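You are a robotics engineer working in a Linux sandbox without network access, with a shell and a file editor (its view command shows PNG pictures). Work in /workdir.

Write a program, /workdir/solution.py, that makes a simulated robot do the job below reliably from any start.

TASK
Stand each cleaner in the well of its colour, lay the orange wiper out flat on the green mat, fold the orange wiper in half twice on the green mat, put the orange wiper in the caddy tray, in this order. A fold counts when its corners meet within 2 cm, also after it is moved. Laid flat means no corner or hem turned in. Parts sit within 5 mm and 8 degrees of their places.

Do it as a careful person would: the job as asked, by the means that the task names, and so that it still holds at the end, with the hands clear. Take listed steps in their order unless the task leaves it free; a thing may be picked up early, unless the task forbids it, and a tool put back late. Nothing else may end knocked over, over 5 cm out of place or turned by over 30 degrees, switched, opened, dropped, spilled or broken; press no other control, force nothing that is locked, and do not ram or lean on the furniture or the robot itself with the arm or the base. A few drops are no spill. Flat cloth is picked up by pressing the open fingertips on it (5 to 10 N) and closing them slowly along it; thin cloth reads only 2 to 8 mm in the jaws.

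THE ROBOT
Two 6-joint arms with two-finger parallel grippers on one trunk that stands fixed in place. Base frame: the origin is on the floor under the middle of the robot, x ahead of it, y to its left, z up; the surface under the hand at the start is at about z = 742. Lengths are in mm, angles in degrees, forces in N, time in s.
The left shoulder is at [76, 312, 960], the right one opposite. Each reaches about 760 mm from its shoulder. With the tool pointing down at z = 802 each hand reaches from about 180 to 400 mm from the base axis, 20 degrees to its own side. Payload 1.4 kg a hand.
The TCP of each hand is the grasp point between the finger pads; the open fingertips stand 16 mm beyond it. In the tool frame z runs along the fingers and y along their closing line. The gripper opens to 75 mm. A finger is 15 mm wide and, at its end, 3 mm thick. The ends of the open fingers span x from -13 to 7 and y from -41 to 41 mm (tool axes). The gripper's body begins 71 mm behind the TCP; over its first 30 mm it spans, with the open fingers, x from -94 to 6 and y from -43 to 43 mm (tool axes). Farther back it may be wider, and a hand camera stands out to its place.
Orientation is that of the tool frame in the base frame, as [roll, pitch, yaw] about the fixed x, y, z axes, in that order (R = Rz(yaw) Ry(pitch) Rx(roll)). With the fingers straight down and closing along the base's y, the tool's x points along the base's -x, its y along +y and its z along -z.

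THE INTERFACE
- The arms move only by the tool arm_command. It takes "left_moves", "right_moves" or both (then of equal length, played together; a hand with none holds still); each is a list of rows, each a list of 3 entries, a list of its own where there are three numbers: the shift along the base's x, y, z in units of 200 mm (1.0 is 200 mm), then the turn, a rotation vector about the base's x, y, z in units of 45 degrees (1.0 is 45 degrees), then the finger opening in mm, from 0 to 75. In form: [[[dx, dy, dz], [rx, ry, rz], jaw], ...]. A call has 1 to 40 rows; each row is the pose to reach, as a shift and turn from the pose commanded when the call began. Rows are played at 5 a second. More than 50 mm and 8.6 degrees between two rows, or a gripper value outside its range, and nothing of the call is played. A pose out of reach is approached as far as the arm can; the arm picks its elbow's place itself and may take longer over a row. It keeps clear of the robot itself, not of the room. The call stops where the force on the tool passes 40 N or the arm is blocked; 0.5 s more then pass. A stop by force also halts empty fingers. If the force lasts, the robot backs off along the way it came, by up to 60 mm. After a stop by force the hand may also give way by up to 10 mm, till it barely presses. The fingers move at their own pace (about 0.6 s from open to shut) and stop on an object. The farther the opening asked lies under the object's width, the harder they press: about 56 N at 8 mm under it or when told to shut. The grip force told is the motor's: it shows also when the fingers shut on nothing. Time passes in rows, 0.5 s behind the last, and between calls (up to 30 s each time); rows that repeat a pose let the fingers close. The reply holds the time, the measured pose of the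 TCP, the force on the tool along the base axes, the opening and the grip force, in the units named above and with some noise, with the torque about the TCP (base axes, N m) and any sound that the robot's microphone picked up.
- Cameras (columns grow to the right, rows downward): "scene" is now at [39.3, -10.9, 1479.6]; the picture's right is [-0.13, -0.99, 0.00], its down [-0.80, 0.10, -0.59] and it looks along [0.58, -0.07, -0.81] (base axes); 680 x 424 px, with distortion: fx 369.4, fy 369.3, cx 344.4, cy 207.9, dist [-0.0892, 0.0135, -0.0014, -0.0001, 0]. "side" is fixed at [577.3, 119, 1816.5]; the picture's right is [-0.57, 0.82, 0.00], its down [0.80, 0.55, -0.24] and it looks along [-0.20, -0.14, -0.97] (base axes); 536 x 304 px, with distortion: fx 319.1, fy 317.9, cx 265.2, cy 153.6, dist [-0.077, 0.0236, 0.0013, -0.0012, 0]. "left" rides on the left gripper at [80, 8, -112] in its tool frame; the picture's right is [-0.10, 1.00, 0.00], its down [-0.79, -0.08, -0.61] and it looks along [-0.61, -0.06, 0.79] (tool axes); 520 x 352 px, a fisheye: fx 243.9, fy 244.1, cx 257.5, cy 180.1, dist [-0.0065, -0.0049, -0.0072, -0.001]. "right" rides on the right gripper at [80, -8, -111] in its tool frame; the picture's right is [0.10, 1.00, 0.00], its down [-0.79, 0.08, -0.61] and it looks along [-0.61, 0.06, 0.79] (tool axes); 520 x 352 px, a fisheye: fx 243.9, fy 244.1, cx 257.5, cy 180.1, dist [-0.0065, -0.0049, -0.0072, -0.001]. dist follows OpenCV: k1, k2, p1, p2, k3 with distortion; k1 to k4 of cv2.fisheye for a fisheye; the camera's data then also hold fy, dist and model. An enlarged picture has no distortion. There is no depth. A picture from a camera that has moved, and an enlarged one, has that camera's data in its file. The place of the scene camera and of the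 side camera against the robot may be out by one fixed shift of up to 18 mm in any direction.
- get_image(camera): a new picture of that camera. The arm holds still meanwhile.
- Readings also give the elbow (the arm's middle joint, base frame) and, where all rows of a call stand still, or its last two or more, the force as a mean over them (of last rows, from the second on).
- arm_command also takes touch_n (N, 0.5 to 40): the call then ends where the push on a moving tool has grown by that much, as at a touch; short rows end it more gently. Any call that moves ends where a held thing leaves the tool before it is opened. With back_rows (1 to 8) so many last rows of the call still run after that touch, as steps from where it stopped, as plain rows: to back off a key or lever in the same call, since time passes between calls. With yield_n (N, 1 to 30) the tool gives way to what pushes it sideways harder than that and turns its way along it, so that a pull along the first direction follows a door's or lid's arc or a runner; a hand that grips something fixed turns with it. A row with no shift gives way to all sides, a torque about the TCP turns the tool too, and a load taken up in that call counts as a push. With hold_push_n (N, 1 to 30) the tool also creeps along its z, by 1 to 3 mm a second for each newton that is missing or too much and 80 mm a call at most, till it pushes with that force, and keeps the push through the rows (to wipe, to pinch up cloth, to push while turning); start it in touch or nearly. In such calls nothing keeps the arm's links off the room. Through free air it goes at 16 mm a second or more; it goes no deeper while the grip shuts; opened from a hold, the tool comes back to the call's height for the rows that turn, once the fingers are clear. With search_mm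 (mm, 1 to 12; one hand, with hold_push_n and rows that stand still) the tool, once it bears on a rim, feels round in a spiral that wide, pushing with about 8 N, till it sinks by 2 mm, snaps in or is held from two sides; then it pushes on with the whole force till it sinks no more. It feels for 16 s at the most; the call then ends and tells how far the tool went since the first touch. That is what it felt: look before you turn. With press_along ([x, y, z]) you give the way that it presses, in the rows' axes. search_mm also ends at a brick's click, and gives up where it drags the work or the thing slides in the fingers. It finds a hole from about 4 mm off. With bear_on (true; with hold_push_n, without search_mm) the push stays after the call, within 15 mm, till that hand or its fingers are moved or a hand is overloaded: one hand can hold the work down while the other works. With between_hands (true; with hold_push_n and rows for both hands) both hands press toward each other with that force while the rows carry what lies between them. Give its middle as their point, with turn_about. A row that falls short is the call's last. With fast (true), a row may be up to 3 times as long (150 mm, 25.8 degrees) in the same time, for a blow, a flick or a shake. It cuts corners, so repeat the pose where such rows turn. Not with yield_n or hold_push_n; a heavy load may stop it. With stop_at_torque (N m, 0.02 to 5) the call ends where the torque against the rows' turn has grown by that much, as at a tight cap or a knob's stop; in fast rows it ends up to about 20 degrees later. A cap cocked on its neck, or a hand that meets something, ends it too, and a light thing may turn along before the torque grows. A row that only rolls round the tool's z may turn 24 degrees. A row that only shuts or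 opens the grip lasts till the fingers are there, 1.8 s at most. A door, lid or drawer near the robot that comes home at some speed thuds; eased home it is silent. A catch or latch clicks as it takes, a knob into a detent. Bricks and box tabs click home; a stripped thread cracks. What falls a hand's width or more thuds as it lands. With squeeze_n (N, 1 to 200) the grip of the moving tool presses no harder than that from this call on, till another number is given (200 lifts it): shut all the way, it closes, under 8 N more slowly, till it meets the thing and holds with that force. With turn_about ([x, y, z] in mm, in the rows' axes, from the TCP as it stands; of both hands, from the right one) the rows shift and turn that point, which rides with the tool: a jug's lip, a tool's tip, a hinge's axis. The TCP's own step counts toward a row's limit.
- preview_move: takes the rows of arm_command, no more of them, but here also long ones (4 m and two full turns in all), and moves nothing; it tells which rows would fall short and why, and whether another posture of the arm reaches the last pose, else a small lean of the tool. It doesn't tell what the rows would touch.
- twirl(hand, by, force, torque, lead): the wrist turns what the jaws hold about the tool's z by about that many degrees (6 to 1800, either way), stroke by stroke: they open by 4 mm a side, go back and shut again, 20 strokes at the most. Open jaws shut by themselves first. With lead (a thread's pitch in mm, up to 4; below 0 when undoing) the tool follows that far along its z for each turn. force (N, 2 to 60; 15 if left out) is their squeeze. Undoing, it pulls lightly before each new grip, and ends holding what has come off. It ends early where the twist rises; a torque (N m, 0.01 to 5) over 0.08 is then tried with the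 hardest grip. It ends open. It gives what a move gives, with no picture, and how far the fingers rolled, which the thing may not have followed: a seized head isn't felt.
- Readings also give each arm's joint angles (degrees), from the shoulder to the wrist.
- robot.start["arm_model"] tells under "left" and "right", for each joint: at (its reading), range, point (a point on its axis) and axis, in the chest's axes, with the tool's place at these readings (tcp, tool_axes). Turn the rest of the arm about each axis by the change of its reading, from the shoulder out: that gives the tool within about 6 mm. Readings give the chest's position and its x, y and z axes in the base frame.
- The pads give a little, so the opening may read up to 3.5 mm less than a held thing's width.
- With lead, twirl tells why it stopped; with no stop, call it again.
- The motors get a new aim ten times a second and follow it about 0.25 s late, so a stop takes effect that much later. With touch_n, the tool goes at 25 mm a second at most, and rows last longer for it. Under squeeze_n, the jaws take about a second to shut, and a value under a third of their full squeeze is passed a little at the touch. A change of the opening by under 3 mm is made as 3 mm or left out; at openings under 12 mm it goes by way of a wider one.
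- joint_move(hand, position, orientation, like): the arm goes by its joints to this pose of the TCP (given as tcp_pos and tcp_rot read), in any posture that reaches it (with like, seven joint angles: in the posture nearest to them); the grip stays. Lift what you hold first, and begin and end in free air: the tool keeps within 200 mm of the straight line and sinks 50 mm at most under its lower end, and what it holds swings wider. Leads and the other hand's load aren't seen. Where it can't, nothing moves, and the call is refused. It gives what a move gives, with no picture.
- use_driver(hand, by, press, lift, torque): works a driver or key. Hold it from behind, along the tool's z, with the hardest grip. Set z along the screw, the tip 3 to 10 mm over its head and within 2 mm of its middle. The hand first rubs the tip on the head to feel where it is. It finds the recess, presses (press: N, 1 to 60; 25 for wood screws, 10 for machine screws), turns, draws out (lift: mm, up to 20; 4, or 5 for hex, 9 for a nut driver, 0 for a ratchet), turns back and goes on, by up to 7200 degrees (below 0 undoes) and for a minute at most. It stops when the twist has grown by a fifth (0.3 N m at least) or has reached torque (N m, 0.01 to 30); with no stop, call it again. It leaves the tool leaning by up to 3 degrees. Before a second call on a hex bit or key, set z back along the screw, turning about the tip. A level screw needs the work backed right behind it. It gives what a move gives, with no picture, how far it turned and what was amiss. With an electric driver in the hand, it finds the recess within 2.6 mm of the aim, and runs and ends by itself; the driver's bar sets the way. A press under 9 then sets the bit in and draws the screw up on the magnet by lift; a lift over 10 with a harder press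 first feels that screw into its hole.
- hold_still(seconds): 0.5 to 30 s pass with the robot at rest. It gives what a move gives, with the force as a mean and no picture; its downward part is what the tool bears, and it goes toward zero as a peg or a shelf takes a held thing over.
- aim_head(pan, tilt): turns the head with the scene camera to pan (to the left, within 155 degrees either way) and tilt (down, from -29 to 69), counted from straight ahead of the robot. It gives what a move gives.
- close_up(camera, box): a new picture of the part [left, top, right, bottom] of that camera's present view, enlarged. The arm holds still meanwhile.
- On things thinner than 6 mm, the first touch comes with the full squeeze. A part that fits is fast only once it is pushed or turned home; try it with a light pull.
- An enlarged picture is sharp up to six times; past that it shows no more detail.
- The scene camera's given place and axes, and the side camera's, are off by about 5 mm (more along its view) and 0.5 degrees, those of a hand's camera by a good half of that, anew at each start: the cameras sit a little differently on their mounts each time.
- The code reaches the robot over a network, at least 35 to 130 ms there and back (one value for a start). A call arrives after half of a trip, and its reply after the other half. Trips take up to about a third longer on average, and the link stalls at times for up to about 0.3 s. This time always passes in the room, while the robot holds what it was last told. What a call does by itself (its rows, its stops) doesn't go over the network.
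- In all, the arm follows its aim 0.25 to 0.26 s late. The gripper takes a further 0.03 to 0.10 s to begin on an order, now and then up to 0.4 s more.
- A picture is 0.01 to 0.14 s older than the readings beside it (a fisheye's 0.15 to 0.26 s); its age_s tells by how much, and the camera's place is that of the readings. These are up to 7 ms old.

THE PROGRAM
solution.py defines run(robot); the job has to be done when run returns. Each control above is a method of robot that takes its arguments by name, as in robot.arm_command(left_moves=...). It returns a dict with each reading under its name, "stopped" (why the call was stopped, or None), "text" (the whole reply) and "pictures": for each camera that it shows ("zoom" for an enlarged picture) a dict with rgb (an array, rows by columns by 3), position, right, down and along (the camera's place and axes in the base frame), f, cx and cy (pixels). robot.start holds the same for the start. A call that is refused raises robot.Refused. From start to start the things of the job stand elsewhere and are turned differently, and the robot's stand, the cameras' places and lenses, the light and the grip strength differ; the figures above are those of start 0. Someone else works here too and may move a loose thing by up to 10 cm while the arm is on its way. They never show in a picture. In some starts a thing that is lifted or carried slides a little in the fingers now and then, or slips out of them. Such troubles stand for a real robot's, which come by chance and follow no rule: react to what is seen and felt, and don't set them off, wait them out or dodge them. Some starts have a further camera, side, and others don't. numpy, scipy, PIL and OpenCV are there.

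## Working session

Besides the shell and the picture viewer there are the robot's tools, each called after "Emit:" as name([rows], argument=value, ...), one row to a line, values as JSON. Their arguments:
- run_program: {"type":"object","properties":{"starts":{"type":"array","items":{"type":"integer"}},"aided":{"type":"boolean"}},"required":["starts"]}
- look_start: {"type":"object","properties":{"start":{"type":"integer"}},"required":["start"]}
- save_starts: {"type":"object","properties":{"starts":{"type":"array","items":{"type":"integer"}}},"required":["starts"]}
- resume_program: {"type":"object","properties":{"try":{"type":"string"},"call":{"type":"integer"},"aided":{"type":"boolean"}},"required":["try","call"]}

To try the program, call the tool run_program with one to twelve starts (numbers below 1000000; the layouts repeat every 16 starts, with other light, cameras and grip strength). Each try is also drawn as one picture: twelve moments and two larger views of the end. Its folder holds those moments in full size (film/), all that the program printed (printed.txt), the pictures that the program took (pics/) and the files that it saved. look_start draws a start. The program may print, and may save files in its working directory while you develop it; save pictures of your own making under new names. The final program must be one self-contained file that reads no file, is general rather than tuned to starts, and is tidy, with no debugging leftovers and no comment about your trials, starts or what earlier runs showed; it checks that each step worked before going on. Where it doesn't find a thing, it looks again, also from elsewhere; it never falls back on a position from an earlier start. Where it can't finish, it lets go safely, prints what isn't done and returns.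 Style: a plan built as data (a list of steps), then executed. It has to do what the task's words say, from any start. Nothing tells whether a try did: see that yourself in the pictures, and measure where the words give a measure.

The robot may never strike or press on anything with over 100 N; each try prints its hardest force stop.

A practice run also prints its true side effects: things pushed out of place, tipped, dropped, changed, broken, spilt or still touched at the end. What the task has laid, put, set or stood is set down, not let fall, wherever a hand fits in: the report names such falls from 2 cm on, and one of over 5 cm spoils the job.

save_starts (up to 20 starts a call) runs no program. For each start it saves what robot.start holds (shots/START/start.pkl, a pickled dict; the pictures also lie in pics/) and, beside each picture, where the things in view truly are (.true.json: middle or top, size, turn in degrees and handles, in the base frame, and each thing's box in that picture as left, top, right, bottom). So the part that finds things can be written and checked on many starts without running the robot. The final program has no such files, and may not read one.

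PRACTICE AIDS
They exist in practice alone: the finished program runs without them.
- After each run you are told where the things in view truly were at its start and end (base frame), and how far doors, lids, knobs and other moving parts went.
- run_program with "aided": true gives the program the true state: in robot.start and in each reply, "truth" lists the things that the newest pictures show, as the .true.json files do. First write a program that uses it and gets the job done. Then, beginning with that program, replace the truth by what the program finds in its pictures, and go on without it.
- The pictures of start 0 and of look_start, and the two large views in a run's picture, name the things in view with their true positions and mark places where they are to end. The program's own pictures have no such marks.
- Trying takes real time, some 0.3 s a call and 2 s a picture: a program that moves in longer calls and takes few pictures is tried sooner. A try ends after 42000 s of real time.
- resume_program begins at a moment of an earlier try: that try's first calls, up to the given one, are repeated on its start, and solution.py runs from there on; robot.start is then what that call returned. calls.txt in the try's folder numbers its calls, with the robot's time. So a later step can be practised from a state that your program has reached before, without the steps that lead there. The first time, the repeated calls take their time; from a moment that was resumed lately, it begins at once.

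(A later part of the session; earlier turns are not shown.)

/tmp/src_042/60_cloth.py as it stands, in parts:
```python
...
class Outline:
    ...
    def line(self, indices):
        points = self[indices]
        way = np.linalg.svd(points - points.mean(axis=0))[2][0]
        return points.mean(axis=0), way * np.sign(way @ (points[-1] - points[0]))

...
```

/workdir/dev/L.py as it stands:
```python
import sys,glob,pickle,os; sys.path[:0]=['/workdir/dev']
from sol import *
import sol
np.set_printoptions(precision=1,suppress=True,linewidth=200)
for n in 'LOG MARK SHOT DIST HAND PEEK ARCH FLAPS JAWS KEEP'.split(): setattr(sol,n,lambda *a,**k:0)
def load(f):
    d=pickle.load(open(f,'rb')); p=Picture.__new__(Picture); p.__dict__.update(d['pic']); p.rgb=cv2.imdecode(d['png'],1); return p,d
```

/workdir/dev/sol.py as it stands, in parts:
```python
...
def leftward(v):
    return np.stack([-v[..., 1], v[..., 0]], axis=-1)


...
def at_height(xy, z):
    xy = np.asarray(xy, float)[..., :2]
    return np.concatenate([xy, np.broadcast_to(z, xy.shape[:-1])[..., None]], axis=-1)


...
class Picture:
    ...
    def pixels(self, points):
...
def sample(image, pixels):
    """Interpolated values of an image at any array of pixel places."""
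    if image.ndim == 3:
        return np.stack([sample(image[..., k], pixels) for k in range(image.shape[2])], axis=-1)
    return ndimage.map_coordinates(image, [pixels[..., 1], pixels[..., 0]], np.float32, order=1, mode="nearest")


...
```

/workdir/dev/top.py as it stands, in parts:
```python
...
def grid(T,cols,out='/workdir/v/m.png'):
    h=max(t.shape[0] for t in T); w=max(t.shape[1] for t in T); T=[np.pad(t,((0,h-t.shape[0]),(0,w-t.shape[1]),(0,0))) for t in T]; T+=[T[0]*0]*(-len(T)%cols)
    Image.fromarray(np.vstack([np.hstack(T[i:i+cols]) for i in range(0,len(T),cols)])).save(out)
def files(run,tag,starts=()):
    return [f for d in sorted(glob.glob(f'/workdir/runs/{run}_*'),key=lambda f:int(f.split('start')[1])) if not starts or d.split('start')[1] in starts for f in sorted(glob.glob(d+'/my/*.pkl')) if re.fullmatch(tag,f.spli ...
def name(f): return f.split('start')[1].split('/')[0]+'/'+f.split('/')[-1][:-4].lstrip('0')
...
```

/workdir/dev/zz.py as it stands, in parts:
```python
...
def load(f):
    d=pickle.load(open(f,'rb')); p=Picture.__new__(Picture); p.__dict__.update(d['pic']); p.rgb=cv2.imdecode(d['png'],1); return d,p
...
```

View /workdir/v/m.png

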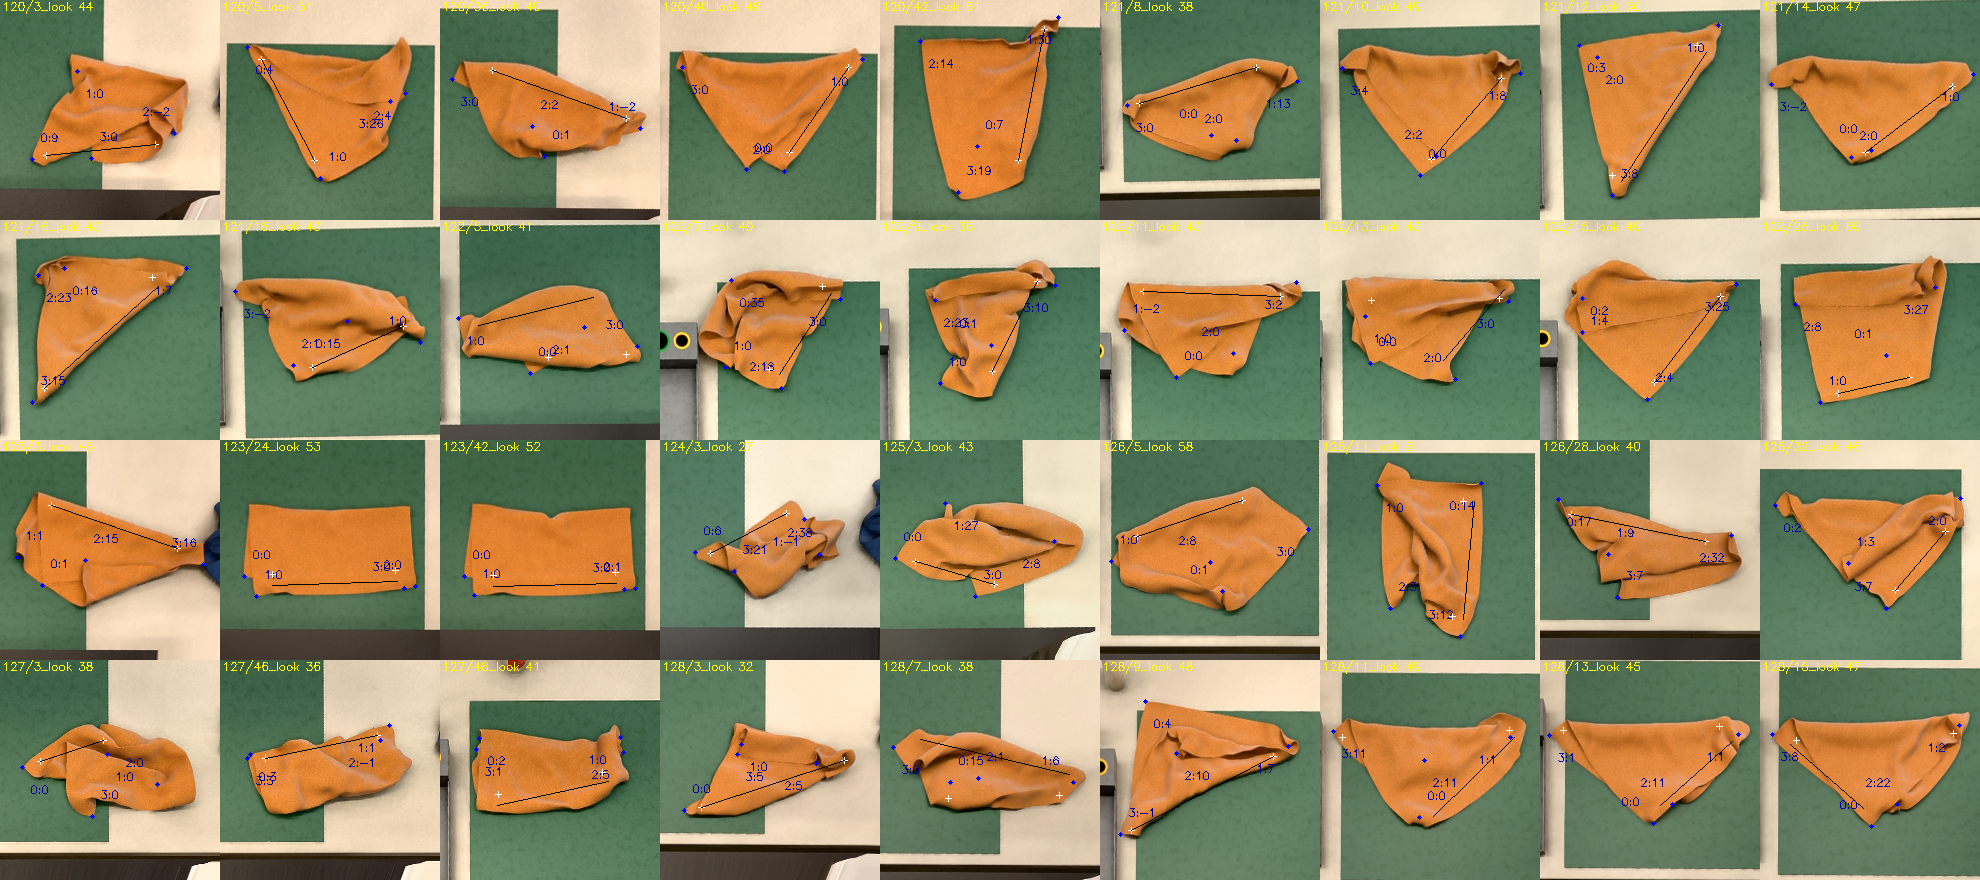

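```bash
cd /workdir; cat > dev/fold1.py <<'EOF'
import sys,glob,re
for run in sys.argv[1:]:
  for f in sorted(glob.glob(f'/workdir/runs/{run}_*/dev.log')):
    on=False
    for l in open(f):
        if 'flaps' in l: on=True; out=[f.split('/')[-2][:3]+'/'+f.split('start')[1].split('/')[0],'flaps',[round(float(x)) for x in l.split('[')[2][:-2].split()]]; T={}
        if not on: continue
        m=re.search(r'(down|shut) (?:\[(.*?)\] )?(left|right) tip \[(.*?)\]',l)
        if m:
            x=float(m[4].split()[0])
            if m[1]=='down': T[m[3]]=float(m[2].split()[0])
            else: out.append(f"{m[3][0]}dx{x-T[m[3]]:+.0f}")
        m=re.search(r'overhang (left|right) \[(.*?)\] (\S+)',l)
        if m: out.append(f"{m[1][0]}{[round(float(x)) for x in m[2].split()]}")
        if 'TROUBLE' in l: print(*out,'TROUBLE'); on=False
        m=re.search(r'== half (\S+) C (.*) d ',l)
        if m:
            c=sorted(eval(m[2]),key=lambda q:-q[1]); o=eval(m[2]); top=[x>0 for x in out[2]]
            for pair in (c[:2],c[2:]):
                pair.sort(key=lambda q:top[o.index(q)]); out.append(tuple(a-b for a,b in zip(*pair)))
            out.append(m[1])
        if 'half?' in l: print(*out,l.split('half?')[1].strip()); on=False
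EOF
python dev/fold1.py 071 081 083 | sed 's/, /,/g'
```

```text
071/102 flaps [-145,143,147,-138] rdx+4 ldx-0 l[-130,135] r[-135,127] (3,2,-3) (3,2,-9) 0.508 [150.5 293.5 149.2 300.6] [6.3 0.6 0.7 6.1]
071/88 flaps [145,-138,-144,147] ldx-0 rdx-3 l[-128,137] r[-145,114] rdx-1 ldx-3 l[-114,122] r[-129,103] rdx+2 ldx-3 l[-103,109] r[-119,108] (0,-2,-2) (-1,-2,-2) 0.476 [134.2 289.4 153.4 299.6] [9.9 3.7 3.2 7. ]
071/89 flaps [145,144,-150,-142] ldx+0 rdx+2 l[-134,135] r[-135,132] (0,-1,-2) (0,-4,-6) 0.500 [146.2 294.4 150.7 296.8] [3.8 0.5 1.  5.3]
071/91 flaps [-142,150,145,-142] rdx+3 ldx-0 l[-136,135] r[-135,133] (1,0,-2) (-1,-3,-2) 0.490 [146.8 292.3 144.  295.6] [6.5 0.7 0.4 5.9]
071/92 flaps [-149,-138,141,145] rdx-4 ldx+3 l[-128,137] r[-148,116] rdx+2 ldx-1 l[-117,121] r[-118,114] (3,0,-2) (2,3,-4) 0.484 [137.6 288.4 153.1 301.5] [10.8  1.2  3.7  6.5]
071/94 flaps [-146,147,142,-152] ldx-1 rdx+3 l[-134,140] r[-130,131] (-1,12,-13) (-2,3,-6) 0.492 [146.7 286.4 146.6 299.7] [9.8 1.4 0.5 6.5]
071/94 flaps [-148,-146,141,146] rdx+2 ldx+1 l[-134,136] r[-134,118] rdx-2 ldx+1 l[-118,126] r[-119,103] (2,14,-5) (-23,18,2) 0.508 [154.9 289.5 145.9 312.5] [22.4  3.6  1.3 10. ]
071/97 flaps [144,-142,-146,146] ldx-11 rdx-1 l[-119,143] r[-131,130] ldx-11 rdx+2 l[-115,124] r[-118,112] (8,-6,-8) (3,-8,-1) 0.499 [154.2 293.2 139.1 304. ] [8.2 1.  4.5 8.9]
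071/98 flaps [-151,142,144,-142] rdx-0 ldx+2 l[-129,140] r[-137,131] (5,6,-1) (0,2,-5) 0.504 [143.7 291.7 152.8 303.8] [5.8 2.  0.8 9.2]
081/123 flaps [-144,150,144,-149] ldx+4 rdx+2 l[-143,122] r[-136,130] (36,22,0) (-4,20,0) 0.528 [152.1 291.  157.5 318.5] [10.6  2.   0.7 24.8]
081/123 flaps [-143,150,145,-142] ldx+3 rdx+1 l[-145,124] r[-136,132] (34,18,0) (-3,18,-1) 0.518 [151.2 286.8 156.1 316.9] [ 9.9  1.3  1.  23.5]
081/124 flaps [-147,-140,142,146] rdx+1 ldx-1 l[-130,137] r[-131,133] (-1,3,-2) (1,4,-1) 0.496 [149.  289.9 146.7 299.9] [7.6 1.3 0.8 6.2]
081/125 flaps [142,-141,-145,150] ldx-1 rdx+3 l[-130,135] r[-133,129] (10,-4,-1) (3,-6,-1) 0.505 [148.1 296.5 148.7 298.1] [2.7 1.5 1.  2.7]
081/127 flaps [-141,-147,145,144] rdx+4 ldx+4 l[-129,140] r[-134,132] (0,6,-1) (-1,5,-3) 0.501 [150.3 289.5 148.  302.6] [7.9 0.7 0.8 9. ]
081/129 flaps [-147,-147,146,146] ldx+2 rdx+2 l[-128,139] r[-133,130] (5,1,1) (1,2,-1) 0.513 [149.8 294.9 151.  302.2] [5.6 1.9 0.  5.5]
081/130 flaps [-150,-149,142,144] ldx+3 rdx-1 l[-125,142] r[-135,128] (23,6,-2) (9,3,3) 0.507 [150.6 290.3 148.5 306.4] [7.5 0.5 0.8 9.6]
081/131 flaps [-145,-142,144,146] ldx-3 rdx+2 l[-129,143] r[-128,133] (4,8,3) (2,10,4) 0.512 [149.  294.3 151.6 306.2] [ 6.1  0.6  0.3 10.3]
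083/125 flaps [142,-141,-145,150] ldx-2 rdx+1 l[-133,136] r[-137,131] (11,-2,-1) (1,-3,-1) 0.510 [149.5 295.3 150.1 296.7] [1.9 4.1 1.2 4.4]
```

```bash
cd /workdir/dev; cat > over.py <<'EOF'
from top import *
import sol as S
T=[]
for run in sys.argv[1:]:
  for f in files(run,'over'):
    p,d=load(f); e=d['extra']; place,u=e['place'],e['inward']; v=leftward(u)*np.sign(leftward(u)[0])
    a,b=np.meshgrid(np.arange(-175,175,1.),np.arange(110,-40,-1.)); G=at_height(place[:2]+a[...,None]*v+b[...,None]*u,745.)
    im=np.ascontiguousarray(np.uint8(sample(p.rgb,p.pixels(G))))
    for x in (-125,125): cv2.line(im,(175+x,0),(175+x,150),(0,255,255))
    cv2.putText(im,name(f)[:-5]+(' L' if u[1]<0 else ' R'),(2,146),0,.4,(255,255,0)); T.append(im)
grid(T,6)
EOF
python over.py 071 081
```

```text
(no output)
```

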